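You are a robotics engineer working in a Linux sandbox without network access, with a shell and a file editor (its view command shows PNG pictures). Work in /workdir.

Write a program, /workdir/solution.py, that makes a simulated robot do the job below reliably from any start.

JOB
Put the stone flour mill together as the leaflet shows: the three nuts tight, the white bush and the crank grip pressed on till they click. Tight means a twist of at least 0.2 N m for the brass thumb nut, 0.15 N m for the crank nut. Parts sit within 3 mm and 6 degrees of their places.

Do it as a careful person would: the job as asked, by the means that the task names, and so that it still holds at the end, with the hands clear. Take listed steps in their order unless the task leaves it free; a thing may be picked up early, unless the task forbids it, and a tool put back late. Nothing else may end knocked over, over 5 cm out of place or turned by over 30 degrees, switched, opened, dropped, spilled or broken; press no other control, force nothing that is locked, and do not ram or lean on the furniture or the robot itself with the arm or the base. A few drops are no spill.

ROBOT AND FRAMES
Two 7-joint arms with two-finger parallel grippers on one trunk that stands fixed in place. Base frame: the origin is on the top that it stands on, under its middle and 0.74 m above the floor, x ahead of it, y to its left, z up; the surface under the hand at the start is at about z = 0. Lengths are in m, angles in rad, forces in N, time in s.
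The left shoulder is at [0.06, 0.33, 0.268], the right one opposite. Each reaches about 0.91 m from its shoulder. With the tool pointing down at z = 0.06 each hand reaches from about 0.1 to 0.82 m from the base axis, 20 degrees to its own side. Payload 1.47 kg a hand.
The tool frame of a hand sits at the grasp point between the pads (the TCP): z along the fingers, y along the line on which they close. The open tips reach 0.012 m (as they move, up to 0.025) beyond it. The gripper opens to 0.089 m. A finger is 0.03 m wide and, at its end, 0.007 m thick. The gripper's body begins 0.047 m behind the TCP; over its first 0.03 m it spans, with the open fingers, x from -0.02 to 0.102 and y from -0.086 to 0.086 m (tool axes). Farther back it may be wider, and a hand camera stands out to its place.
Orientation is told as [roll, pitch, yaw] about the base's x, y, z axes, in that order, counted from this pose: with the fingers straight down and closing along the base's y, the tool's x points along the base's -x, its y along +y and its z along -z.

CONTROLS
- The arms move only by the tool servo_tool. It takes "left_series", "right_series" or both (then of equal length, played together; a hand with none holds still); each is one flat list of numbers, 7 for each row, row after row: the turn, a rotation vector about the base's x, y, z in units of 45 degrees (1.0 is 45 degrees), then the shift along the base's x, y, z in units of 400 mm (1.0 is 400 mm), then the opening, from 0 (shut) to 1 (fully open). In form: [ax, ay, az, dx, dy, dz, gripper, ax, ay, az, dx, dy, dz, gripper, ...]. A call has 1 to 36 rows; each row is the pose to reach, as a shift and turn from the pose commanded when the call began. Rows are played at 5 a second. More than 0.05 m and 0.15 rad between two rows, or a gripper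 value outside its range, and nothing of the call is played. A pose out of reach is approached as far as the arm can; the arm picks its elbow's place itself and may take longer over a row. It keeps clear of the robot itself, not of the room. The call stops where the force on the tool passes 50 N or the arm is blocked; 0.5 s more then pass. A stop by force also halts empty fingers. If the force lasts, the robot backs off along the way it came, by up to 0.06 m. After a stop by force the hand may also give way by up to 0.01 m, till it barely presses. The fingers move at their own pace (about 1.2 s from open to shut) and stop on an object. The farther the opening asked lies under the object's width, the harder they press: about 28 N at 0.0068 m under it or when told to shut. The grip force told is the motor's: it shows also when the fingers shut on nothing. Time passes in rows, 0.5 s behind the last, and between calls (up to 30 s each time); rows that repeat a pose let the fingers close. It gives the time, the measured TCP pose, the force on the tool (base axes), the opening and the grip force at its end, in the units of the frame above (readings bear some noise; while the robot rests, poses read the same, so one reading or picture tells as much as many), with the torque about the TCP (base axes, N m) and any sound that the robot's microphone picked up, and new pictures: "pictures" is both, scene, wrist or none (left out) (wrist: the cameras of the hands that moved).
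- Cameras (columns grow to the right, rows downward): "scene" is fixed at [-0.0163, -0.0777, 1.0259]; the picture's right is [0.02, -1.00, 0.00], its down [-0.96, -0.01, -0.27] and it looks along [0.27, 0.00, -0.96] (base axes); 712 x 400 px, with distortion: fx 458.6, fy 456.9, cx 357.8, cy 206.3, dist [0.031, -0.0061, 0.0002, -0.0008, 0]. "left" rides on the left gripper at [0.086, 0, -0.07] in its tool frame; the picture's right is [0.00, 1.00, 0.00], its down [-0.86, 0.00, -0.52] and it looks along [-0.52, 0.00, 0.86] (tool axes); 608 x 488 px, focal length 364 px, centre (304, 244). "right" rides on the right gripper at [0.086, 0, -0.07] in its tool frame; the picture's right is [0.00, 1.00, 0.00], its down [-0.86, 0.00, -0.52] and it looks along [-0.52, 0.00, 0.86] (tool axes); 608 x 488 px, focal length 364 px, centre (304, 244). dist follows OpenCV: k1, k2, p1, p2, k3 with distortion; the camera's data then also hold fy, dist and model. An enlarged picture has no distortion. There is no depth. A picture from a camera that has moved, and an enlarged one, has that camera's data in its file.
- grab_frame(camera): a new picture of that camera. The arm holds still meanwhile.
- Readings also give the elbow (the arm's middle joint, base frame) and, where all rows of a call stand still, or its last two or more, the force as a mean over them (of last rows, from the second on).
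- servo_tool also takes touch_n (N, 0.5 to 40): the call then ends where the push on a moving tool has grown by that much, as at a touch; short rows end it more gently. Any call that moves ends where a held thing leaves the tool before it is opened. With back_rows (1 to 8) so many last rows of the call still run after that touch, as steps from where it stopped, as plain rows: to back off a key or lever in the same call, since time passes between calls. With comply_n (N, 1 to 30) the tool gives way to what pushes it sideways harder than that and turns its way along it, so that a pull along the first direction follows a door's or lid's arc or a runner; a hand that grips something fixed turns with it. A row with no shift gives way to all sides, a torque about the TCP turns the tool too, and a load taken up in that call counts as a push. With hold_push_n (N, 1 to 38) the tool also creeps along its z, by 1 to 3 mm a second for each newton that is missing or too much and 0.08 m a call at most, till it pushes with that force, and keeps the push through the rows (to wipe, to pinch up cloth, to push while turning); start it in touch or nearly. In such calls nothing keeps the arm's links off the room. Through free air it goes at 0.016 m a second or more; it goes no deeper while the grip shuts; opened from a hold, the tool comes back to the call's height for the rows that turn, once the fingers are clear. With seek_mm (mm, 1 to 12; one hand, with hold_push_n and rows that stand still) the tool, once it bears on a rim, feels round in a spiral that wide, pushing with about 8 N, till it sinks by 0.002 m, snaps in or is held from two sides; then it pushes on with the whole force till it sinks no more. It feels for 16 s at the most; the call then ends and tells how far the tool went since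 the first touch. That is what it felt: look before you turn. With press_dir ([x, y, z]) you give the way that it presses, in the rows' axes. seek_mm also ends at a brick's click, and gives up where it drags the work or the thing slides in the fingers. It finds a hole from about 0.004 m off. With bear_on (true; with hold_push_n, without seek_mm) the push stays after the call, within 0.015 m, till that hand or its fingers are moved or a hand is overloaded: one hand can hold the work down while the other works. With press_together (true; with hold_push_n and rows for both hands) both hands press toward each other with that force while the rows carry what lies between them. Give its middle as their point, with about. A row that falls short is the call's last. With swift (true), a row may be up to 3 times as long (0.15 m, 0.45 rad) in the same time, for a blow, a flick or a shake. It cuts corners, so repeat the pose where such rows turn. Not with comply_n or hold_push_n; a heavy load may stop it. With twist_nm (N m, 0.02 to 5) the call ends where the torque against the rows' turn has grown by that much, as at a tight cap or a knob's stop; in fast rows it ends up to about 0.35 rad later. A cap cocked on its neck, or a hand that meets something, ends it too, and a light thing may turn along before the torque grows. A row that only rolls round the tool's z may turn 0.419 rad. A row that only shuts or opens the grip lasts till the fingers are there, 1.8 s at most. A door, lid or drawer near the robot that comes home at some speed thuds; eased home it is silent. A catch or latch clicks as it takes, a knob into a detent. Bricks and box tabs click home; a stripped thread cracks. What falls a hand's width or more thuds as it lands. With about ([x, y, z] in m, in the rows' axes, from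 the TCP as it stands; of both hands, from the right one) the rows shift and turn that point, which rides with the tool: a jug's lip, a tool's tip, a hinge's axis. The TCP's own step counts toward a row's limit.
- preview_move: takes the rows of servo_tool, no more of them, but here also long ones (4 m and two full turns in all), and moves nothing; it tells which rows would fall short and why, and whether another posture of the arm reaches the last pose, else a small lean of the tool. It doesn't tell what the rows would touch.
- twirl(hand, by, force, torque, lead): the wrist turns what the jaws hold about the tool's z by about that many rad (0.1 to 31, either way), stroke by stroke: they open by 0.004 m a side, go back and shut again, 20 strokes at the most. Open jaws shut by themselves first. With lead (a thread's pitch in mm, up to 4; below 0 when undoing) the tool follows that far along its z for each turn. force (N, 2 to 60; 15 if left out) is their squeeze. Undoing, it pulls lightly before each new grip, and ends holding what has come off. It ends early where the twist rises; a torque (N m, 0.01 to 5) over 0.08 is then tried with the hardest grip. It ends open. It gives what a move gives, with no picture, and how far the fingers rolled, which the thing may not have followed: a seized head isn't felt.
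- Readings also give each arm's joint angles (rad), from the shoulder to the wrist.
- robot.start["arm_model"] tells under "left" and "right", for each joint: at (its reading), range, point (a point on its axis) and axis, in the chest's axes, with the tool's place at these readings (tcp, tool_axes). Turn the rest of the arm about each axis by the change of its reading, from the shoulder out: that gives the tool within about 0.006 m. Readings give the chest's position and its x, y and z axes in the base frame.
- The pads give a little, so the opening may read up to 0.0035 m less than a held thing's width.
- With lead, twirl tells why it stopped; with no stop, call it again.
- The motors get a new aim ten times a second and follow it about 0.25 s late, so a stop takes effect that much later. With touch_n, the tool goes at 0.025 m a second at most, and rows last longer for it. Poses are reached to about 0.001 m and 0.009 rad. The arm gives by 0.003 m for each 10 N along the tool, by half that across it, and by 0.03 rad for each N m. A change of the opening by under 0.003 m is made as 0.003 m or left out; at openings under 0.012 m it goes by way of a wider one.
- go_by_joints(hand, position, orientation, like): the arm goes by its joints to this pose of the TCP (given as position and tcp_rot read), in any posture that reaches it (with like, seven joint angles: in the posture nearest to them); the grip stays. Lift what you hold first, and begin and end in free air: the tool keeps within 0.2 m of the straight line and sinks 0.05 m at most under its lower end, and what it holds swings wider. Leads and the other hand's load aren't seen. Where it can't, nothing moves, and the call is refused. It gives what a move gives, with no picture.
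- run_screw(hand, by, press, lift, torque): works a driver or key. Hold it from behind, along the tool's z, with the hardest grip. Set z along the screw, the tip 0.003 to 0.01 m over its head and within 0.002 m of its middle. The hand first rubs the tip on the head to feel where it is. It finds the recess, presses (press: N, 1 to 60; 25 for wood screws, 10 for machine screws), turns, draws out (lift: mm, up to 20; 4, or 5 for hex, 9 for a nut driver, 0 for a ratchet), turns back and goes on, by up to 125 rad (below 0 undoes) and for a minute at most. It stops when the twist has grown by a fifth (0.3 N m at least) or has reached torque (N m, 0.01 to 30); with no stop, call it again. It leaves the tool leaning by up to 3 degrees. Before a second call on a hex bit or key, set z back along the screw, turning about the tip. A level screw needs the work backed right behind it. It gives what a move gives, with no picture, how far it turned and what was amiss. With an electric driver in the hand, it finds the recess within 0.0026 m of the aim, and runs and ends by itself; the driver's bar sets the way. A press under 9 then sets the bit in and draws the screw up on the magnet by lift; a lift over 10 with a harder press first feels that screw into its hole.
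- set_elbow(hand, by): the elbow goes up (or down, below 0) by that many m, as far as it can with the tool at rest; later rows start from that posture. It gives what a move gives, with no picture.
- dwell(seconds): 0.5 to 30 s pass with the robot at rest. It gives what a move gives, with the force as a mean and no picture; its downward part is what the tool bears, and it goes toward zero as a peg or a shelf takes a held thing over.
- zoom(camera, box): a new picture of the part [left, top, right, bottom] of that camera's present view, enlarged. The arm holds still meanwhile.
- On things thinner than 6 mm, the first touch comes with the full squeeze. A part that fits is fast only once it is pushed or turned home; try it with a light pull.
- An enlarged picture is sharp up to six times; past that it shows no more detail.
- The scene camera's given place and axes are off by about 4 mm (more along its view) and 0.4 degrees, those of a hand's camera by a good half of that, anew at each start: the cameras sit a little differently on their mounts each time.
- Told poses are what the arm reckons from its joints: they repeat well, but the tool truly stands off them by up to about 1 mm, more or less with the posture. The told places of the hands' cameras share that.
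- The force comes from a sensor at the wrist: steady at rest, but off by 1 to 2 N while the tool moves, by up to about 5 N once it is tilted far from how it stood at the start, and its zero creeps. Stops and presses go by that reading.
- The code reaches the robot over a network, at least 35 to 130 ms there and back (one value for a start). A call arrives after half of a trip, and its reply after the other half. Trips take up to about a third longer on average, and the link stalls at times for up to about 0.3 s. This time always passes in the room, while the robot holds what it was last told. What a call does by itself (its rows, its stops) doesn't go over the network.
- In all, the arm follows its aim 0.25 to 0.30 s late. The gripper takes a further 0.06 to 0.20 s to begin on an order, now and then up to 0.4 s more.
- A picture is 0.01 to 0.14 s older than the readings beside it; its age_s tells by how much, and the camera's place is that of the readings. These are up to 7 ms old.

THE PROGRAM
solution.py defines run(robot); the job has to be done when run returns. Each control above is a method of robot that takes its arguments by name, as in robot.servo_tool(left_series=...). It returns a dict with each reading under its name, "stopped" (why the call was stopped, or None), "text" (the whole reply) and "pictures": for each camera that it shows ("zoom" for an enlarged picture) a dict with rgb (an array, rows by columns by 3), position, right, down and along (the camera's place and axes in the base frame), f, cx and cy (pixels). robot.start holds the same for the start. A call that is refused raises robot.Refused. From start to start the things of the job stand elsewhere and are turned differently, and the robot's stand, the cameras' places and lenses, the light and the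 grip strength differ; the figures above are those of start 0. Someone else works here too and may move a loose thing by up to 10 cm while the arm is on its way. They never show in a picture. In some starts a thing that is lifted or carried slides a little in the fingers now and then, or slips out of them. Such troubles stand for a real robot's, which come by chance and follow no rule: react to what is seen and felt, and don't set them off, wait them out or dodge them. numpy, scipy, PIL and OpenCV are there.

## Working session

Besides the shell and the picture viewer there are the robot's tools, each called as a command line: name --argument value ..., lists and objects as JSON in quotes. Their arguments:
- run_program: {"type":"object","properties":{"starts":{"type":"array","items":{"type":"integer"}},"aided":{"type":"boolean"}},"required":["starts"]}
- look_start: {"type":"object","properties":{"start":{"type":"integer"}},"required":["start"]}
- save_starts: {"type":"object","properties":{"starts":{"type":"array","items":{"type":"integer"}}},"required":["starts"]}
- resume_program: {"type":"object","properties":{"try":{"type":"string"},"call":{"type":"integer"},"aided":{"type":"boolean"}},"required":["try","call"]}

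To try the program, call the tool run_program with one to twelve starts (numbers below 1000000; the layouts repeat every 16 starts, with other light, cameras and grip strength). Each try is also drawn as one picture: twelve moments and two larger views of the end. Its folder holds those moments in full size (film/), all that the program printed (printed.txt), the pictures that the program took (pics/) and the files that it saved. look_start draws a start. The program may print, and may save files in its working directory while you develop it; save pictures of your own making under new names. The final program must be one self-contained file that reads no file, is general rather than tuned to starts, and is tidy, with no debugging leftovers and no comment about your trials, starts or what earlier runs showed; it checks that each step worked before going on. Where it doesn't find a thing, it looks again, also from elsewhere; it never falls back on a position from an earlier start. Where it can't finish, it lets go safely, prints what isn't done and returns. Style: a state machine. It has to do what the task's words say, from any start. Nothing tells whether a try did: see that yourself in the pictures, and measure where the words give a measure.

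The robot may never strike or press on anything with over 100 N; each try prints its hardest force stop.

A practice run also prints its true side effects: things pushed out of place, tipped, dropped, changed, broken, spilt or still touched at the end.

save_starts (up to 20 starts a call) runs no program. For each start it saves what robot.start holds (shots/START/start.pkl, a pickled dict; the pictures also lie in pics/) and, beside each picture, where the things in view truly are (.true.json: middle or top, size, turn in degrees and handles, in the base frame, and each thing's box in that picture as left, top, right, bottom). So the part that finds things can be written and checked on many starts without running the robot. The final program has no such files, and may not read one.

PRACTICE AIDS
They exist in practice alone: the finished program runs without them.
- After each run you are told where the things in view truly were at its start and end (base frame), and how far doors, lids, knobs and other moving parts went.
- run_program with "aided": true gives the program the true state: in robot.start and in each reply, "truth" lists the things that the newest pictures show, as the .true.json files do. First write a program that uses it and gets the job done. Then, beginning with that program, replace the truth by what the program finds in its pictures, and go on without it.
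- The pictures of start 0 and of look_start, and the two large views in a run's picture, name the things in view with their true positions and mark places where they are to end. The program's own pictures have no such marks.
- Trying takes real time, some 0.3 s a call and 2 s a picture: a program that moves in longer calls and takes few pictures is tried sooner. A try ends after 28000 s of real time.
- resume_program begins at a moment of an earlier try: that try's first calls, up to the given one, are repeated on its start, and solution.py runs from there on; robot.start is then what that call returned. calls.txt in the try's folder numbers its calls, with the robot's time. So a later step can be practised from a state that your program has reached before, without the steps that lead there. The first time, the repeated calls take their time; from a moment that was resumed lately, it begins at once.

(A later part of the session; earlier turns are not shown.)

```bash
cd /workdir/work; cat src/e_room.py
```

```text
# ---------------------------------------------------------------- the room

def skin(box, gap):
    """Points on the faces of a box."""
    axes = [np.linspace(a, b, math.ceil((b - a) / gap) + 1) for a, b in zip(box.low, box.high)]
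    points = np.array(np.meshgrid(*axes)).reshape(3, -1).T
    return points[(np.isclose(points, box.low) | np.isclose(points, box.high)).any(axis=1)]


@functools.lru_cache(maxsize=None)
def hand_skin(millimetres):
    opening = millimetres * MM
    return np.vstack([skin(box, 8 * MM) for box in fingers(opening)]
                     + [skin(box, max(12 * MM, -0.2 * box.high[2])) for box in hand_body(opening)])


def hand_points(opening):
    """Points all over the fingers, the gripper, its camera and the wrist."""
    return hand_skin(round(min(max(opening, 0.0), OPEN) / MM))


def swept_points(opening):
    """The same for a hand that turns all the way round."""
    points = hand_points(opening)
    return np.vstack([points[i % 7::7] @ about_z(i * TURN / 16) for i in range(16)])


@functools.lru_cache(maxsize=None)
def solid_points(solid):
    if isinstance(solid, Lathe):
        return np.vstack([solid.at + level(arc(r, count=17), z) for r, z in solid.profile])
    return np.vstack([along(level(solid.loops[0], z), 6 * MM)[0] for z in (solid.low[2], solid.high[2])])


@functools.lru_cache(maxsize=None)
def part_points(kind):
    return np.vstack([solid_points(solid) for solid in kind.solids if not isinstance(solid, Wire)])


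def column(x, y, top, radius=0.0, half=None, yaw=0.0):
    """An upright obstacle: a round one, or an oblong one of these half sizes."""
    return (x, y, math.cos(yaw), math.sin(yaw), *(half or (0.0, 0.0)), radius, top)


def columns_of(solids, pose):
    for solid in solids:
        middle, half = pose((solid.low + solid.high) / 2), (solid.high - solid.low) / 2
        top = middle[2] + np.abs(pose.R[2]) @ half
        if isinstance(solid, Lathe) and abs(pose.R[2, 2]) > 0.95:
            yield column(*middle[:2], top, half[0])
        elif not isinstance(solid, Wire):
            level_axis = np.abs(pose.R[2]).argmin()
            yaw = math.atan2(pose.R[1, level_axis], pose.R[0, level_axis])
            yield column(*middle[:2], top, half=tuple((np.abs(about_z(-yaw) @ pose.R) @ half)[:2]), yaw=yaw)


def gaps(points, columns):
    """For each point and column, how far the point is beside it and how far above it."""
    x, y, c, s, a, b, radius, top = np.asarray(columns, np.float32).T
    points = np.asarray(points, np.float32)
    dx, dy = points[:, :1] - x, points[:, 1:2] - y
    u, v = np.abs(c * dx + s * dy) - a, np.abs(c * dy - s * dx) - b
    beside = np.hypot(np.maximum(u, 0), np.maximum(v, 0)) + np.minimum(np.maximum(u, v), 0) - radius
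    return beside, points[:, 2:] - top


def clearance(points, columns, enough=0.04):
    """How near the points come to any column; below zero they are within one."""
    low, high = points.min(axis=0), points.max(axis=0)
    beside, above = gaps([(*(low + high)[:2] / 2, low[2])], columns)
    near = (beside[0] < apart(low, high) / 2 + enough) & (above[0] < enough)
    if not near.any():
        return enough
    columns = np.asarray(columns)[near]
    beside, above = gaps(points[points[:, 2] < columns[:, 7].max() + enough], columns)
    gap = np.hypot(np.maximum(beside, 0), np.maximum(above, 0)) + np.minimum(np.maximum(beside, above), 0)
    return min(float(gap.min()), enough)


TRUNK = [column(0, 0, 0.05, 0.058), column(-0.022, 0, 0.118, half=(0.1, 0.03)), column(-0.03, 0, 1.0, 0.045)]


def foot_of(arm):
    return column(*arm.shoulder[:2], 0.34, 0.066)


@dataclass(eq=False)
class Thing:
    """A part on the table, in a hand or, with its step, on the mill. A stray one may lie any way up."""
    kind: Kind
    pose: Pose
    step: Step = None
    fast: bool = False
    stray: bool = False

    @property
    def middle(self):
        return self.pose(self.kind.middle)

    @property
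    def corners(self):
        return self.pose(self.kind.corners)

    @property
    def top(self):
        return self.corners[:, 2].max()

    @property
    def period(self):
        """The turn about the vertical after which it looks the same; none if it always does."""
        return self.kind.period if abs(self.pose.R[2, 2]) > 0.9 else TURN

    @property
    def columns(self):
        return list(columns_of(self.kind.solids, self.pose))


class Room:
    """What is known to stand within the arms' reach, the spots seen to be table, the poses that an arm failed
    to get to, and the parts that were not where they were thought to be."""

    def __init__(self, arms):
        self.arms = arms
        self.things, self.clutter, self.holders, self.denied, self.doubts = [], [], [], [], []
        self.floor = np.zeros((0, 3))

    def other(self, arm):
        return self.arms[1 - self.arms.index(arm)]

    @property
    def mill(self):
        return [thing for thing in self.things if thing.step or thing.kind is BASE]

    @property
    def loose(self):
        return [thing for thing in self.things if not thing.step and thing.kind is not BASE]

    @property
    def movable(self):
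        """The loose parts that can be put aside; the shaft only stands in its holder."""
        return [thing for thing in self.loose if thing.kind is not SHAFT or thing.pose.lean > 0.5]

    @property
    def base(self):
        return self.fitted(BASE)

    def fitted(self, kind):
        return next(thing for thing in self.mill if thing.kind is kind)

    @property
    def fixed(self):
        """What is not to be moved, as columns."""
        return [*TRUNK, *self.clutter, *(holder.columns[0] for holder in self.holders)]

    @property
    def missing(self):
        kit = collections.Counter([BASE] + [step.kind for step in LEAFLET])
        return list((kit - collections.Counter(thing.kind for thing in self.things)).elements())

    def add(self, things, shots):
        for thing in things:
            if thing.kind is BASE:
                thing.pose = lettered_way(thing, shots)
            elif thing.kind is HOLDER:
                self.holders, thing = [thing], Thing(SHAFT, thing.pose.raised(5 * MM))
            self.things.append(thing)

    def done(self, step):
        return next((thing for thing in self.things if thing.step is step), None)

    def seat(self, step, mate=None):
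        """Where a step's part comes to rest, going by the part it ends on or by another mate."""
        frame = self.fitted(mate or step.onto).pose
        home = flat(*frame(step.at * (1, 1, 0))[:2], step.at[2], frame.yaw)
        return drawn_out(home, step.proud) if step.kind is DRAWER else home.raised(step.proud)

    def move_mill(self, pose):
        before, after = (flat(*each.p[:2], yaw=each.yaw) for each in (self.base.pose, pose))
        for thing in self.mill:
            thing.pose = after @ before.inverse @ thing.pose

    def bodies(self, around):
        """The parts that may hide some of this one."""
        return [(thing.kind.solids, thing.pose) for thing in self.things
                if around.kind.solids[0] not in thing.kind.solids and apart(thing.middle, around.middle) < 0.2]


class Space:
    """What one arm has to keep clear of, with the other arm parked or at a given pose."""

    def __init__(self, room, arm, without=(), other_tool=None):
        self.room, self.arm, other = room, arm, room.other(arm)
        tool, links = other.frames(other.posture(other_tool or other.parking)[0])
        columns = [*room.fixed, foot_of(other), *columns_of(fingers(0.05) + hand_body(0.05), tool),
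                   *(column(x, y, z + LINK_RADIUS, LINK_RADIUS) for x, y, z in links),
                   *(piece for thing in room.things if thing not in without for piece in thing.columns)]
        self.for_links, self.for_hand = np.array(columns), np.array(columns + [foot_of(arm)])
        self.housing = other.shoulder + (0.025, 0, 0)

    def leeway(self, tool):
        """How far the gripper and its camera are from the zone that the robot keeps free round the other shoulder."""
        return min(apart(point, self.housing) - radius + np.interp(point[2], (0.13, 0.25, 0.4), (0.04, 0.0, -0.02))
                   for point, radius in ((tool((0, 0, -0.06)), 0.18), (tool(MOUNT.p), 0.145)))

    def lifted(self, pose, height):
        """A pose raised to a height, and moved over as far as it takes for the arm to get there."""
        pose = pose.raised(max(0.0, height - pose.p[2]))
        for _ in range(3):
            away = unit((pose.p - self.housing) * (1, 1, 0))
            pose = self.arm.within_reach(pose.shifted(away * 1.2 * max(0.012 - self.leeway(pose), 0.0)))
        return pose

    def gap(self, tool, links, points):
        return min(clearance(tool(points), self.for_hand), clearance(links, self.for_links, 0.1) - LINK_RADIUS,
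                   self.leeway(tool) + 0.012)

    def comfort(self, tool):
        """How far the arm is from its limits at a pose: above zero it gets there, from one on with room to spare."""
        joints, reach = self.arm.posture(tool)
        wrist = tool((0.0, 0.0, -WRIST))
        if any(arm is self.arm and apart(pose.p, tool.p) < 0.02 and pose.angle_to(tool) < 0.3
               for arm, pose in self.room.denied):
            return -1.0
        return min((2.75 - max(abs(joints[4]), abs(joints[6]))) / 0.6, (3.15 - joints[3]) / 0.1, (reach - 0.008) / 0.04,
                   (joints[5] - 0.05 - 0.3 * min(abs(joints[4]), 1)) / 0.15, self.leeway(tool) / 0.03,
                   *((apart(wrist, arm.shoulder) - 0.185) / 0.04 for arm in self.room.arms))

    def ease(self, tool, points, rise=0.06):
        """Like comfort, for a hand that comes down to a pose and has to pass what stands there."""
        comfort = min(self.comfort(tool), self.comfort(tool.raised(rise)))
        if comfort < 0:
            return comfort
        links = self.arm.frames(self.arm.posture(tool)[0])[1]
        over_table = tool(points[points[:, 2] < -0.03])[:, 2].min()
        room = (min(self.gap(tool, links, points), over_table) - 3 * MM) / 0.012
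        return min(comfort, room, 1.0) + 0.04 * (min(comfort, 3) + min(room, 3)) * (room > 0)

    def passage(self, start, goal, points, margin):
        """The stops (pose and joints) within a clear swing between two postures, close enough to follow it;
        None if it isn't clear. The margin is a function of the tool's place."""
        frames = self.arm.swing(start, goal)
        if any(self.gap(tool, links, points) < margin(tool.p) or tool(points)[:, 2].min() < 0.02 for tool, links in frames):
            return None
        places = np.array([tool.p for tool, _ in frames])
        bulge = np.linalg.norm(places - np.linspace(places[0], places[-1], len(places)), axis=1).max()
        sag = min(places[0, 2], places[-1, 2]) - places[:, 2].min()
        legs = math.ceil(math.sqrt(max(bulge / 0.16, sag / 0.035, 1.0)))
        return [(self.arm.frames(joints)[0], joints) for joints in np.linspace(start, goal, legs + 1)[1:-1]]

    def ways(self, goal):
        """The stops of ways to above a goal: straight across and ever higher, and then with a detour."""
        arm = self.arm

        def ends(height):
            return [self.lifted(pose, height) for pose in (arm.aim, goal)]

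        yield from map(ends, np.arange(0.06, 0.42, 0.02))
        for height in (0.3, 0.38, 0.2):
            (first, last), detours = ends(height), []
            for out, bearing, end in itertools.product((0.33, 0.45), np.arange(-1.6, 1.7, 0.4), (first, last)):
                stop = hand_pose(arm.shoulder * (1, 1, 0) + about_z(bearing) @ (out, 0, height), 0.0)
                detours.append(arm.wound(stop, arm.posture(end)[0][6]))
            detours.sort(key=lambda stop: apart(stop.p, first.p) + apart(stop.p, last.p))
            yield from ([first, stop, last] for stop in detours if self.comfort(stop) > 0)

    def route(self, goal, points):
        """The pose to rise to and the stops to swing through, on a way with room to spare or else a narrow one."""
        arm = self.arm
        here, plain = min(self.gap(*arm.frames(arm.joints), points), 0.005), arm.posture(arm.tool)[0]
        for margin in (lambda place: 0.018, lambda place: min(0.005, here - 2 * MM + 0.1 * apart(place, arm.tool.p))):
            for stops in self.ways(goal):
                postures, swings = [arm.posture(stop)[0] for stop in stops], []
                postures[0] = arm.joints + wrap(postures[0] - plain)
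                for start, end, stop in zip(postures, postures[1:], stops[1:]):
                    between = self.passage(start, end, points, margin)
                    if between is None:
                        break
                    swings += [*between, (stop, end)]
                else:
                    return stops[0], swings
        return None
```

```bash
cd /workdir/work; cat src/f_find.py
```

```text
# ---------------------------------------------------------------- finding things on the table

CLUTTER_TOP = 0.27


def tones(view):
    """A picture's lightness and hue on a log scale, and where it is even."""
    tone = cv2.GaussianBlur(np.log(view.rgb.astype(np.float32) + 20), (0, 0), 0.9)
    light = tone.mean(axis=2)
    slope = np.hypot(*(cv2.Sobel(light, -1, *d, scale=1 / 8) for d in ((1, 0), (0, 1))))
    return light, tone - light[..., None], slope < 0.012 + 2.2 * np.percentile(slope[::4, ::4], 30)


def patches(mask):
    """The connected patches of a mask, as labels and the size of each."""
    _, labels, stats, _ = cv2.connectedComponentsWithStats(mask.astype(np.uint8), connectivity=4)
    return labels, stats[:, cv2.CC_STAT_AREA] * (np.arange(len(stats)) > 0)


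def table_grey(views):
    """The table's lightness and hue as one camera shows them: those of the largest even, grey patch."""
    greys = []
    for light, hue, even in map(tones, views):
        labels, sizes = patches(even & (light > 4.2) & (np.abs(hue).max(axis=2) < 0.16))
        patch = labels == sizes.argmax()
        greys.append([np.median(light[patch]), *np.median(hue[patch], axis=0)])
    return np.median(greys, axis=0)


class Shot:
    """A wide view of the table: where it shows bare table, and all colours as they differ from the table's.
    The robot's own links, given as points, are never taken for table."""

    def __init__(self, view, grey, links=()):
        light, hue, even = tones(view)
        light, hue = light - grey[0], hue - grey[1:].astype(np.float32)
        plain = (even & (np.linalg.norm(hue, axis=2) < 0.025) & (light > -0.7) & (light < 0.35)).astype(np.uint8)
        for point in links:
            if view.grain(point) > 0.05 / view.f:
                cv2.circle(plain, np.round(view.project(point)).astype(int).tolist(), int(0.07 / view.grain(point)), 0, -1)
        grain = view.pose.p[2] / view.f
        gap = cv2.getStructuringElement(cv2.MORPH_ELLIPSE, (1 + 2 * round(5 * MM / grain),) * 2)
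        labels, sizes = patches(cv2.morphologyEx(plain, cv2.MORPH_OPEN, gap))
        self.view, self.bare = view, (sizes * grain ** 2 > 0.004)[labels].astype(np.uint8)
        light -= np.median(light[self.bare > 0]) if self.bare.any() else 0.0
        self.colours = np.dstack([light, hue[..., 0], hue[..., 2]]).astype(np.float16)

    def colour_of(self, thing):
        pixels = self.view.project(thing.corners)
        low, high = np.maximum(pixels.min(0), 0), np.minimum(pixels.max(0), self.view.size - 1)
        grid = np.stack(np.meshgrid(*np.linspace(low, high, 22).T), -1).reshape(-1, 2)
        on_it = hidden(self.view.on_level(grid, -MM), self.view.pose.p, [(thing.kind.solids, thing.pose)])
        columns, rows = np.round(grid[on_it] if on_it.any() else grid).astype(int).T
        return np.median(self.colours[rows, columns].astype(float), axis=0)

    def sight_of(self, thing):
        """The share of a part that is in the picture and clear of the fingers."""
        points, view = np.vstack([thing.corners, (thing.corners + thing.middle) / 2]), self.view
        return np.mean(view.shows(view.project(points), 0) & ~hidden(points, view.pose.p, view.bodies))

    def sees_through(self, thing):
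        pixel = self.view.project(thing.middle)
        return bool(self.view.shows(pixel) and self.bare[int(pixel[1]), int(pixel[0])])

    def confirm(self, agreed):
        """Keeps only the bare patches that other pictures bear out in good part."""
        labels, sizes = patches(self.bare)
        self.bare &= (np.bincount(labels.ravel(), agreed.ravel()) > 0.25 * sizes)[labels]

    def forget(self, thing):
        """Counts a part, with the shadow round it, as bare table, unless something else hides it."""
        near, round_it = np.zeros((2, *self.bare.shape), np.uint8)
        for outline in outlines(thing.kind, thing.pose, self.view.project):
            for mask, width in ((near, 0.018), (round_it, 0.05)):
                cv2.fillPoly(mask, [outline], 1)
                cv2.polylines(mask, [outline], True, 1, max(1, int(width / max(self.view.grain(thing.pose.p), 1e-4))))
        if 3 * np.sum(self.bare[round_it > near]) > np.sum(round_it > near):
            self.bare |= near


def outlines(kind, pose, project):
    """Polygons that together cover a part in a picture or on a map."""
    for solid in kind.solids:
        if not isinstance(solid, Wire):
            pixels = np.round(project(pose(solid_points(solid)))).astype(np.int32)
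            is_plate = isinstance(solid, Prism) and solid.high[2] < 0.01 and abs(pose.R[2, 2]) > 0.9
            yield from np.split(pixels, 2) if is_plate else [cv2.convexHull(pixels)]


class Chart:
    """A grid over the table; rows run along y and columns along x."""

    def __init__(self, cell):
        self.cell, self.low = cell, np.array([-0.04, -0.84])
        self.size = [round(0.88 / cell), round(1.68 / cell)]

    def place(self, columns, rows):
        return self.low[0] + self.cell * columns, self.low[1] + self.cell * rows

    def warp(self, view, z):
        """The mapping from a picture to the grid, laid at this height."""
        pixels = (view.size * np.array([(0.3, 0.3), (0.7, 0.3), (0.7, 0.7), (0.3, 0.7)])).astype(np.float32)
        cells = (view.on_level(pixels, z)[:, :2] - self.low) / self.cell
        return cv2.getPerspectiveTransform(pixels, cells.astype(np.float32))

    def empty(self, shots, z):
        """How many pictures see through each cell, at this height, to bare table."""
        return sum(cv2.warpPerspective(shot.bare, self.warp(shot.view, z), self.size, flags=cv2.INTER_NEAREST)
                   for shot in shots)


def guises(kind, fallen):
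    """How a part may be met on the table: as it is laid out or, if it may have fallen, any way up."""
    leans = kind.leans if fallen else {GRIP: kind.leans[1:2], SHAFT: ()}.get(kind, kind.leans[:1])
    return [Thing(kind, resting(kind, turned((0, lean, 0)))) for lean in leans] + [Thing(HOLDER, Pose())] * (kind is SHAFT)


def candidates(guise, known, shots, chart):
    """The places where an island in the bare table, less the known things, has about the outline of a part;
    the likeliest first."""
    kind, body = guise.kind, max(guise.kind.solids, key=lambda solid: np.prod(solid.high - solid.low))
    filled = np.float32(chart.empty(shots, 0.7 * guise.pose(solid_points(body))[:, 2].max()) == 0)
    for thing in known:
        for outline in outlines(thing.kind, thing.pose, lambda points: (points[:, :2] - chart.low) / chart.cell):
            cv2.fillPoly(filled, [outline], 0.0)
            cv2.polylines(filled, [outline], True, 0.0, 3)
    half = int((extent(kind.solids)[1] + 0.016) / chart.cell)
    poses = [guise.pose.spun(yaw, 0 * UP) for yaw in np.arange(0, guise.period - 0.01, TURN / 24)]
    poses = poses if guise.period > SIXTH else [guise.pose]
    score, which = np.zeros_like(filled), np.zeros(filled.shape, np.uint8)
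    for number, pose in enumerate(poses):
        shape = np.zeros((2 * half + 1,) * 2, np.uint8)
        for outline in outlines(kind, pose, lambda points: points[:, :2] / chart.cell + half):
            cv2.fillPoly(shape, [outline], 1)
        outside = cv2.distanceTransform(1 - shape, cv2.DIST_L2, 3) * chart.cell
        core, rim = outside <= 2.5 * MM, (outside > 6 * MM) & (outside < 14 * MM)
        match = cv2.filter2D(filled, -1, (core / core.sum() - rim / rim.sum()).astype(np.float32))
        which[match > score], score = number, np.maximum(score, match)
    while score.max() > 0.3:
        _, peak, _, (column, row) = cv2.minMaxLoc(score)
        cv2.circle(score, (column, row), int(0.016 / chart.cell), 0.0, -1)
        yield peak, Thing(kind, poses[which[row, column]].shifted((*chart.place(column, row), 0)))


def likeness(thing, shots):
    """Sets a candidate's place right, and tells how well the nearest pictures bear out its edges and colour."""
    kind = thing.kind
    shots = sorted((shot for shot in shots if shot.sight_of(thing) > 0.4),
                   key=lambda shot: np.linalg.norm(thing.middle - shot.view.pose.p) - shot.sight_of(thing))[:4]

    def off_colour():
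        misses = [np.linalg.norm((shot.colour_of(thing) - kind.colour) / kind.shades) for shot in shots]
        return np.percentile(misses, 25) if shots else math.inf

    if off_colour() > 4:
        return 0.0
    turns = np.radians(range(-12, 13, 3) if thing.period > SIXTH else (0,))
    spread = (5 * MM, 5 * MM, 0, 0, 0, 0.1 * (len(turns) > 1))
    freedom = Freedom((9 * MM, 9 * MM, 0), spread, [(0, 0, turn) for turn in turns])
    views = [shot.view.cut(thing.corners, 0.02) for shot in shots]
    poses = [search_pose(kind.solids, thing.pose, view, freedom, (), view.grain(thing.pose.p)) for view in views]
    middles = np.array([pose(kind.middle) for pose in poses])
    scatter = np.linalg.norm(middles - np.median(middles, axis=0), axis=1)
    fit = fit_model(kind.solids, poses[scatter.argmin()], views, Freedom((0, 0, 0), spread))
    thing.pose = fit.pose
    return fit.share - 0.15 * max(off_colour() - 1, 0) - 0.02 * np.median(scatter) / MM - 0.15 / len(views)


def overlap(a, b):
    """Whether two things would have to share their ground."""
    hulls = [cv2.convexHull(np.float32(thing.pose(part_points(thing.kind))[:, :2] / MM)) for thing in (a, b)]
    return cv2.intersectConvexConvex(*hulls)[0] > 0.2 * min(map(cv2.contourArea, hulls))


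def proposals(kind, known, fallen, shots):
    """Candidates for a part, each with a score, leaving out what stands where known things do."""
    for guise in guises(kind, fallen):
        fresh = ((outline, thing) for outline, thing in candidates(guise, known, shots, Chart(2 * MM))
                 if not any(overlap(thing, other) for other in known))
        for outline, thing in itertools.islice(fresh, int(8 + 0.2 / extent(kind.solids)[1])):
            thing.stray = fallen and thing.kind not in (BASE, HOLDER)
            yield likeness(thing, shots) + 0.5 * outline - 0.03 * fallen * thing.pose.lean, thing


def find_parts(wanted, known, room, shots, least, fallen=False):
    """Shares the likely places out among the wanted parts. The kit's parts lie together, so what lies far from
    the rest counts for less, and so does a place where a close look did not find the part."""
    found = sorted(((score, kind, thing) for kind in dict.fromkeys(wanted)
                    for score, thing in proposals(kind, known + room.holders * (kind is not SHAFT), fallen, shots)
                    if score > least),
                   key=lambda entry: -entry[0])
    if not found:
        return []
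    centre = np.median([thing.middle for thing in known or [entry[2] for entry in found[:12]]], axis=0)
    places, worth, choices = [], np.zeros((len(wanted), len(found))), {}
    for score, kind, thing in found:
        score -= max(apart(thing.middle, centre) - 0.45, 0) + least
        score -= 0.15 * sum(other.kind is kind and apart(other.middle, thing.middle) < 0.012 for other in room.doubts)
        place = next((i for i, other in enumerate(places) if overlap(thing, other)), len(places))
        places += [thing] * (place == len(places))
        for row in (row for row, other in enumerate(wanted) if other is kind and score > worth[row, place]):
            worth[row, place], choices[row, place] = score, thing
    return [choices[pair] for pair in zip(*linear_sum_assignment(worth, maximize=True)) if pair in choices]


def lettered_way(base, shots):
    """The base's pose or its half turn, whichever has the bright lettering over the drawer's opening."""
    strip = level(np.mgrid[-40:41:2, -41:-28:2].reshape(2, -1).T, 47) * MM

    def brightness(pose):
        return sum(np.mean(sampled(shot.view.rgb, shot.view.project(pose(strip))))
                   for shot in shots if shot.sight_of(base) > 0.9)

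    return max((base.pose, base.pose.spun(math.pi)), key=brightness)


def camera_tilts(albums, things):
    """For each camera's album of shots, the small turn about the finger tips that makes them all agree on where
    the parts are. The parts are moved to those places."""
    tips, sightings = MOUNT.inverse((0, 0, tip_length(OPEN))), []
    freedom = Freedom((5 * MM, 5 * MM, 0), (5 * MM, 5 * MM, 0, 0, 0, 0))
    for (camera, album), (number, thing) in itertools.product(enumerate(albums), enumerate(things)):
        for view in (shot.view for shot in album if shot.sight_of(thing) == 1):
            fit = fit_model(thing.kind.solids, thing.pose, [view.cut(thing.corners, 0.012)], freedom)
            if fit.share > 0.5:
                sightings.append((camera, number, view.pose, view.pose.inverse(fit.pose(thing.kind.middle))))

    def unpack(values):
        turns, shifts = values[:6].reshape(2, 3) * 0.002, level(values[6:].reshape(-1, 2), 0) * 0.01
        return [Pose(tips - turned(turn) @ tips, turned(turn)) for turn in turns], shifts

    def misses(values):
        tilts, shifts = unpack(values)
        middles = [thing.middle + shift for thing, shift in zip(things, shifts)]
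        rays = [unit((pose @ tilts[camera]).inverse(middles[number])) - unit(seen)
                for camera, number, pose, seen in sightings]
        return np.concatenate([0.5 * values, np.ravel(rays) / 0.001])

    tilts, shifts = unpack(least_squares(misses, np.zeros(6 + 2 * len(things)), loss="soft_l1", ftol=1e-4).x)
    for thing, shift in zip(things, shifts):
        thing.pose = thing.pose.shifted(shift)
    return tilts


def map_room(room, shots):
    """Notes the bare table, and everything else that the pictures can't see through as columns of clutter."""
    chart = Chart(8 * MM)
    agreed = np.uint8(chart.empty(shots, 0.0) > 1)
    for shot in shots:
        shot.confirm(cv2.warpPerspective(agreed, chart.warp(shot.view, 0.0), shot.view.size.tolist(),
                                         flags=cv2.INTER_NEAREST | cv2.WARP_INVERSE_MAP))
        for thing in room.things:
            shot.forget(thing)
    labels, sizes = patches(chart.empty(shots, 0.0) > 0)
    x, y = chart.place(*np.meshgrid(*map(np.arange, chart.size)))
    cells = np.stack([x, y, 0 * x], axis=-1)
    room.floor = cells[::2, ::2][((labels == sizes.argmax()) & (x > 0.1))[::2, ::2]]
    known = [piece for thing in room.things + room.holders for piece in thing.columns] or TRUNK
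    standing = np.array([gaps(row, known)[0].min(axis=1) > 0.012 for row in cells]) & (x > 0.06)
    heights = np.zeros_like(x)
    for foot in (np.zeros(2), *(arm.shoulder for arm in room.arms)):
        standing &= np.hypot(x - foot[0], y - foot[1]) > 0.11
    for z in np.arange(4 * MM, CLUTTER_TOP, 0.02):
        standing &= chart.empty(shots, z) == 0
        heights[standing] = z + 0.02
    room.clutter = [column(room.floor[:, 0].max() + 0.11, 0, 1, half=(0.1, 1))]
    for i, strip in enumerate(heights.T):
        for top, run in itertools.groupby(enumerate(strip), key=lambda cell: cell[1]):
            rows = [row for row, _ in run]
            if top:
                half = np.array([1, len(rows)]) * chart.cell / 2
                room.clutter.append(column(*chart.place(i, np.mean(rows)), top, half=tuple(half)))
```

```bash
cd /workdir/work; cat src/g_plan.py
```

```text
# ---------------------------------------------------------------- planning

DRAWER_RUN = 0.042
HAUL = 0.05
STAND_OFF = 0.06
CLAMP_SLACK = 0.028
PITCHES = (0, 0.2, -0.2, 0.4, -0.4, 0.6, -0.6)


@dataclass
class Errand:
    """One trip with one part. The grasp is the tool's pose in the part's frame; the rest is how the part
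    will lie when it is put on the table."""
    thing: Thing
    arm: Arm
    hold: Hold
    grasp: Pose
    rest: Pose
    ease: float
    merit: float
    goal: Pose = None
    step: Step = None

    def to(self, goal, ease, step=None):
        wind = [self.arm.posture(pose @ self.grasp)[0][6] for pose in (self.thing.pose, goal)] if ease > 0 else (0, 0)
        return Errand(self.thing, self.arm, self.hold, self.grasp, self.rest, min(self.ease, ease),
                      self.merit + 0.3 * ease - 0.02 * abs(wind[1] - wind[0]), goal, step)

    @property
    def rank(self):
        return self.ease > 0, self.ease + self.merit

    def attitude(self):
        return attitude(settled(self.thing.kind, self.rest))

    def laden(self):
        return np.vstack([hand_points(self.hold.opening), self.grasp.inverse(part_points(self.thing.kind))])


def best(errands):
    return max(errands, key=lambda errand: errand.rank, default=None)


def feasible(errand):
    return errand is not None and errand.ease > 0


def grasp_pose(spot, hold, heading, pitch=0.0):
    """The tool with its tips at a spot; when it is pitched, with their lower corner there."""
    corner = np.sign(pitch) * np.array([10 * MM, 0.0, -0.5 * MM])
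    return hand_pose(spot, heading, pitch) @ Pose(corner - (0.0, 0.0, tip_length(hold.width)))


def resting(kind, R):
    """A part in this attitude on the table, with its middle over the origin."""
    return Pose((*-(R @ kind.middle)[:2], -(part_points(kind) @ R[2]).min()), R)


def settled(kind, pose):
    """Where a part comes to lie that is let go in this pose: it tips over its lowest edge toward upright."""
    fall = pose.lean - max(lean for lean in np.abs(kind.leans) if lean < pose.lean + 0.1)
    if fall < 0.1:
        return pose
    edge = min(pose(part_points(kind)), key=lambda point: point[2])
    R = turned(fall * unit(cross(pose.R[:, 2], UP)))
    return resting(kind, R @ pose.R).shifted((edge + R @ (pose(kind.middle) - edge)) * (1, 1, 0))


def attitude(pose):
    """0 for a part that stands upright, 1 for one on its side, 2 for one upside down."""
    return int(np.searchsorted((0.4, 2.3), pose.lean))


def side_holds(kind, hold):
    """For a part on its side: holds, their places along its axis, and their headings against it."""
    yield hold, max(hold.spot[2], 0.65 * kind.height), 0.0
    if kind in (SHAFT, PILLAR):
        yield from ((hold, share * kind.height, 0.0) for share in (0.2, 0.45))
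    if kind not in (SHAFT, HOPPER, SPRING):
        yield Hold(kind.height / MM, 0), kind.height / 2, math.pi / 2


def grasps(thing, any_way):
    """The ways to take a part: the hold, the grasp, how awkward it is, and how the part will then be put down."""
    kind, pose, hold = thing.kind, thing.pose, thing.kind.holds[0]
    upright, as_it_lies = resting(kind, np.eye(3)), resting(kind, pose.R)
    if attitude(pose) == 0:
        for number, hold in enumerate(kind.holds if any_way else [hold]):
            for heading, pitch in itertools.product(hold.headings, PITCHES if any_way else (0,)):
                yield hold, grasp_pose(hold.spot, hold, heading, pitch), abs(pitch) + 0.2 * number, upright
    elif any_way and attitude(pose) == 1:
        x, y, z = pose((*hold.spot[:2], max(hold.spot[2], 0.65 * kind.height)))
        spot, heading = (x, y, max(z - 10 * MM, MM)), math.atan2(pose.R[1, 2], pose.R[0, 2])
        for turn, pitch in ((0, 0.9), (0, 1.05), (math.pi, -0.6), (0, 0.5), (math.pi, -0.3)):
            if pose.lean - abs(pitch) < 1.0:
                yield hold, pose.inverse @ grasp_pose(spot, hold, heading + turn, pitch), 0.0, upright
        for other, at, side in side_holds(kind, hold):
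            x, y, z = pose((0, 0, at))
            for turn, pitch in itertools.product((side, side + math.pi), PITCHES):
                tool = grasp_pose((x, y, max(z - 10 * MM, MM)), other, heading + turn, pitch)
                yield other, pose.inverse @ tool, abs(pitch) + 5 * abs(at - kind.middle[2]), as_it_lies
    elif any_way:
        spot, lean = (*pose((*hold.spot[:2], kind.middle[2]))[:2], MM), math.pi / 2 if math.pi / 2 in kind.leans else 1.36
        for heading, pitch in itertools.product(hold.headings, (1.05, *PITCHES)):
            tool = grasp_pose(spot, hold, pose.yaw + heading, pitch)
            yield hold, pose.inverse @ tool, abs(pitch), as_it_lies
            if pitch in (1.05, -0.6):
                axis = -np.sign(pitch) * tool.R[:, 1]
                turn = angle_about(axis, pose.R[:, 2], UP) % TURN - lean
                yield hold, pose.inverse @ tool, 0.0, resting(kind, turned(turn * axis) @ pose.R)


def spins(pose, period):
    return [pose.spun(angle) for angle in np.arange(0, TURN - 0.01, period or TURN / 24)]


def sagging(seat):
    """A drawer that has been started into its opening and hangs there."""
    return seat @ Pose((0, 0, -2.6 * MM), turned((0.06, 0, 0)))


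def track(start, goal):
    """The outlines of the base as it is dragged to a goal, and may turn on the way."""
    rim = along(level(BASE.solids[0].loops[0], 0), 0.01)[0]
    return np.vstack([pose.spun(slew * min(7 * apart(pose.p, start.p), 0.3))(rim)
                      for pose in line(start, goal, 0.012) for slew in (-1, 0, 1)])


class Planner:
    """Chooses hands, grasps and places so that every move is within reach and clear."""

    def __init__(self, room):
        self.room = room
        self.site = None
        self.busy = None

    def spaces(self, without):
        return {arm: Space(self.room, arm, without) for arm in self.room.arms}

    def picks(self, thing, spaces, any_way):
        picks = []
        for hold, grasp, awkward, rest in grasps(thing, any_way):
            tool, points = thing.pose @ grasp, hand_points(hold.opening)
            body = points[points[:, 2] < -0.035]
            if any_way and min(clearance(tool(body), thing.columns), (rest @ grasp)(body)[:, 2].min() - 3 * MM) < 2 * MM:
                continue
            for arm, space in spaces.items():
                ease = space.ease(tool, points)
                merit = 0.3 * ease - awkward + 0.15 * (arm is self.busy)
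                picks.append(Errand(thing, arm, hold, grasp, rest, ease, merit))
        return sorted(picks, key=lambda pick: pick.rank, reverse=True)

    @staticmethod
    def placing(space, pick, goal, step):
        """The ease of putting a part at its goal."""
        if step is None:
            return space.ease(goal @ pick.grasp, pick.laden)
        points = hand_points(pick.hold.opening)
        if step.kind is DRAWER:
            return min(space.ease(drawn_out(goal, 0.012) @ pick.grasp, points),
                       space.ease(drawn_out(goal, DRAWER_RUN + 0.008) @ pick.grasp, pick.laden))
        return space.ease(goal.raised(0.01) @ pick.grasp, points, max(step.entry - step.at[2], 0.03) + 0.01)

    def direct(self, thing, goals, step, without=()):
        """The best single trip of a part to one of the goals."""
        spaces, known, errands = self.spaces((thing, *without)), {}, []
        picks = [pick for pick in self.picks(thing, spaces, step is None) if pick.ease > 0]
        for arm in self.room.arms:
            for pick, goal in itertools.product([pick for pick in picks if pick.arm is arm][:12], goals):
                tool = goal @ pick.grasp
                key = (arm, *np.round([*tool.p, *tool.R[:, 0]], 3))
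                if key not in known:
                    known[key] = self.placing(spaces[arm], pick, goal, step)
                errands.append(pick.to(goal, known[key], step))
        return best(errands)

    def blocker(self, errand):
        """The loose part that is most in the way of an errand."""
        points = [(errand.thing.pose @ errand.grasp)(hand_points(errand.hold.opening))]
        if errand.goal:
            runs = (0.0, DRAWER_RUN + 0.008) if errand.step and errand.step.kind is DRAWER else (0.0,)
            points += [(drawn_out(errand.goal, run) @ errand.grasp)(errand.laden) for run in runs]
        return min((thing for thing in self.room.movable if thing is not errand.thing),
                   key=lambda thing: min(clearance(some, thing.columns, 0.2) for some in points))

    def free_spots(self, thing):
        """Spots with room for a part and the fingers, off the base's and the drawer's way; nearest first."""
        site, floor = self.site or self.room.base.pose, self.room.floor
        front = 0.05 if self.room.done(step_of(DRAWER)) else 0.15
        columns = [*self.room.fixed, *map(foot_of, self.room.arms),
                   column(*site((0, -front / 2, 0))[:2], 1, half=(0.085, 0.055 + front / 2), yaw=site.yaw),
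                   *(column(*pose.p[:2], 1, 0.09) for pose in line(self.room.base.pose, site, 0.02) if self.site),
                   *(piece for other in self.room.things if other is not thing for piece in other.columns)]
        spare = gaps(floor, columns)[0].min(axis=1) - apart(thing.kind.low, thing.kind.high) / 2.5
        cost = sum(np.linalg.norm(floor - place * (1, 1, 0), axis=1) for place in (thing.middle, site.p))
        spots = []
        for i in np.argsort(cost - 4 * np.minimum(spare, 0.04)):
            if spare[i] > 0.016 and all(apart(floor[i], spot) > 0.035 for spot in spots):
                spots.append(floor[i])
        return spots

    def put_away(self, picks, spaces, suits=lambda errand: True):
        """A trip to the nearest free spot that suits, with one of these grasps."""
        thing, narrow = picks[0].thing, []
        spots = self.free_spots(thing)
        for spot in spots[:60] + spots[60::3]:
            errands = []
            for pick, turn in itertools.product(picks, np.arange(12) * TURN / 12):
                goal = flat(*spot, turn) @ pick.rest
                errands.append(pick.to(goal, self.placing(spaces[pick.arm], pick, goal, None)))
            errands.sort(key=lambda errand: errand.rank, reverse=True)
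            for errand in filter(feasible, errands[:12 if Thing(thing.kind, picks[0].rest).period else 1]):
                if errand.ease < min(0.5, picks[-1].ease):
                    narrow.append(errand)
                elif suits(errand):
                    return errand
        return next(filter(suits, sorted(narrow, key=lambda errand: -errand.ease)[:20]), None)

    def aside(self, thing, suits=lambda errand: True, waiting=()):
        """Moves a part to a free spot, as near upright as it can be; if it is hemmed in, its neighbour goes first."""
        spaces = self.spaces((thing,))
        picks = [pick for pick in self.picks(thing, spaces, True) if pick.ease > 0]
        for way_up in range(3):
            few = [pick for arm in spaces
                   for pick in [pick for pick in picks if pick.arm is arm and pick.attitude == way_up][:2]]
            few.sort(key=lambda pick: -pick.ease)
            errand = few and (self.put_away(few, spaces, suits)
                              or way_up < attitude(thing.pose) and self.put_away(few, spaces))
            if errand:
                return errand
        pick = best(self.picks(thing, self.spaces((thing, *self.room.movable)), True))
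        if not picks and feasible(pick) and thing not in waiting:
            return self.aside(self.blocker(pick), waiting=(*waiting, thing))
        return None

    def toward(self, thing, goals, step):
        """The next trip that gets a part nearer to one of the goals."""
        errand = self.direct(thing, goals, step)
        if feasible(errand):
            return errand
        errand = self.direct(thing, goals, step, self.room.movable)
        if feasible(errand):
            return self.aside(self.blocker(errand))

        def suits(trip):
            moved = Thing(thing.kind, settled(thing.kind, trip.goal))
            if trip.attitude:
                picks = self.picks(moved, self.spaces((thing,)), True)
                return any(pick.attitude < trip.attitude and pick.ease > 0.5 for pick in picks)
            then = self.direct(moved, goals, step, (thing, *self.room.movable))
            return feasible(then) and then.ease > 0.2

        return self.aside(thing, suits)

    def tow(self):
        """A drag of the base toward its site; what lies in its way goes first."""
        base, spaces = self.room.base, self.spaces(self.room.mill)
        way = self.site.p - base.pose.p
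        goal = base.pose.shifted(unit(way) * min(np.linalg.norm(way), HAUL))
        for thing in self.room.movable:
            if clearance(track(base.pose, goal), thing.columns) < 6 * MM:
                return self.aside(thing)
        picks = [pick for pick in self.picks(base, spaces, True) if pick.ease > 0]
        for pick in picks:
            pick.merit += 0.5 * abs((goal @ pick.grasp).R[:, 1] @ unit(way))
        errand = best(pick.to(goal, spaces[pick.arm].ease(goal @ pick.grasp, hand_points(pick.hold.opening)))
                      for pick in picks)
        return errand if feasible(errand) else None

    def errand_for(self, step):
        room, base = self.room, self.room.base.pose
        if not room.done(LEAFLET[0]) and not self.workable(base, 0.4 if self.site else 0.1):
            self.site = self.site and Pose(self.site.p, base.R)
            if not (self.site and self.workable(self.site, 0.5)):
                self.site = self.better_site()
            return self.site and self.tow()
        self.site = None
        lane = [column(*base((0, -0.11, 0))[:2], 1, half=(0.052, 0.065), yaw=base.yaw)]
        for thing in room.movable if step.kind is DRAWER else ():
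            if clearance(thing.pose(part_points(thing.kind)), lane) < 0 and thing.kind is not DRAWER:
                return self.aside(thing)
        goals = spins(room.seat(step), step.period)
        if step.kind is CRANK:
            eases = [self.clamp(goal, CRANK.height, room.fitted(SHAFT))[0] for goal in goals]
            goals = [goal for goal, ease in zip(goals, eases) if ease >= min(0.8, max(eases))]
        things = sorted((thing for thing in room.loose if thing.kind is step.kind),
                        key=lambda thing: apart(thing.pose.p, goals[0].p))
        return next(filter(None, (self.toward(thing, goals, step) for thing in things)), None)

    def over(self, spot, hold, without, arms=None, other_tool=None):
        """The ease, arm and pose with which a hand best works at a spot from above, free to turn."""
        choices = []
        for arm in arms or self.room.arms:
            space = Space(self.room, arm, without, other_tool)
            tool = arm.wound(grasp_pose(spot, hold, 0.0), 0.0)
            choices.append((space.ease(tool, swept_points(hold.opening)), arm, tool))
        return max(choices, key=lambda choice: choice[0] * (1.1 if choice[1] is self.busy else 1.0))

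    def at_knob(self, drawer):
        """The ease, arm and grasp with which a hand best takes the drawer's knob and pushes it home."""
        points, choices = hand_points(DRAWER_KNOB.opening), []
        home = drawn_out(self.room.seat(step_of(DRAWER)), 8 * MM - step_of(DRAWER).proud)
        for (arm, space), heading in itertools.product(self.spaces((drawer,)).items(), DRAWER_KNOB.headings):
            grasp = grasp_pose(DRAWER_KNOB.spot, DRAWER_KNOB, heading)
            choices.append((min(space.ease(pose.raised(5 * MM) @ grasp, points) for pose in (drawer.pose, home)), arm, grasp))
        return max(choices, key=lambda choice: choice[0] * (1.1 if choice[1] is self.busy else 1.0))

    def clamp(self, crank, width, *without, nut=True):
        """The ease, arm and pose with which a level hand best closes over the crank's end and leaves room
        for the other hand at the nut; and that hand's pose."""
        centre, points, choices = crank((*PIN.middle[:2], width / 2)), hand_points(width + CLAMP_SLACK), []
        for arm in self.room.arms:
            space = Space(self.room, arm, without)
            for slant, side in itertools.product(np.radians(range(-90, 91, 15)), (UP, -UP)):
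                way = -about_z(crank.yaw + slant)[:, 0]
                tool = Pose(centre, np.column_stack([cross(side, way), side, way])).advanced(0.011 - tip_length(width))
                ease = min(space.ease(tool, points, 0.0), space.ease(tool.advanced(-STAND_OFF), points))
                choices.append((ease - 0.05 * abs(slant), arm, tool, None))
        choices.sort(key=lambda choice: -choice[0])
        if nut:
            hold, few = CRANK_NUT.holds[0], choices[:4]
            spot = np.append(crank.p[:2], step_of(CRANK_NUT).at[2]) + hold.spot
            partners = [self.over(spot, hold, without, [self.room.other(arm)], tool) for _, arm, tool, _ in few]
            choices = [(min(choice[0], ease), *choice[1:3], tool) for choice, (ease, _, tool) in zip(few, partners)]
        return max(choices, key=lambda choice: choice[0])

    def workable(self, site, least):
        """Whether the steps that need the most room have this much ease, with the base at a site
        and loose parts gone."""
        trial = Room(self.room.arms)
        trial.clutter = self.room.fixed
        trial.things = [Thing(BASE, site), *(thing for thing in self.room.loose if thing not in self.room.movable)]
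        planner = Planner(trial)
        spaces = planner.spaces(())

        def eases(step):
            thing, hold = Thing(step.kind, trial.seat(step, BASE)), step.kind.holds[0]
            if step.kind is NUT:
                return [planner.over(thing.pose(hold.spot), hold, ())[0]]
            if step.kind is DRAWER and planner.at_knob(Thing(DRAWER, sagging(thing.pose)))[0] <= least:
                return []
            if step.kind is CRANK:
                return (planner.clamp(goal, CRANK.height)[0] for goal in spins(thing.pose, SIXTH))
            return (self.placing(space, Errand(thing, arm, hold, grasp, Pose(), 1, 0), thing.pose, step)
                    for arm, space in spaces.items() for _, grasp, _, _ in grasps(thing, False))

        return all(any(ease > least for ease in eases(step))
                   for step in LEAFLET if step.kind in (DRAWER, BRIDGE, NUT, CRANK))

    def better_site(self):
        """A workable site for the base, as near as may be to where it stands, with few parts in the way."""
        room, base, sites = self.room, self.room.base.pose, []
        fixed = [*room.fixed, *map(foot_of, room.arms)]
        room_now = min(clearance(track(base, base), fixed) - 2 * MM, 0.01)
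        for far, bearing in itertools.product((0.03, 0.05, 0.075, 0.1, 0.14, 0.19, 0.25), np.arange(16) * TURN / 16):
            site = base.shifted(far * about_z(bearing)[:, 0])
            outlines = track(base, site)
            if site.p[0] > 0.15 and clearance(outlines, fixed) > room_now:
                in_way = sum(clearance(outlines, thing.columns) < 6 * MM for thing in room.loose)
                sites.append((0.3 * in_way + 10 * far, site))
        sites.sort(key=lambda pair: pair[0])
        return next((site for _, site in sites if self.workable(site, 0.7)), None)
```

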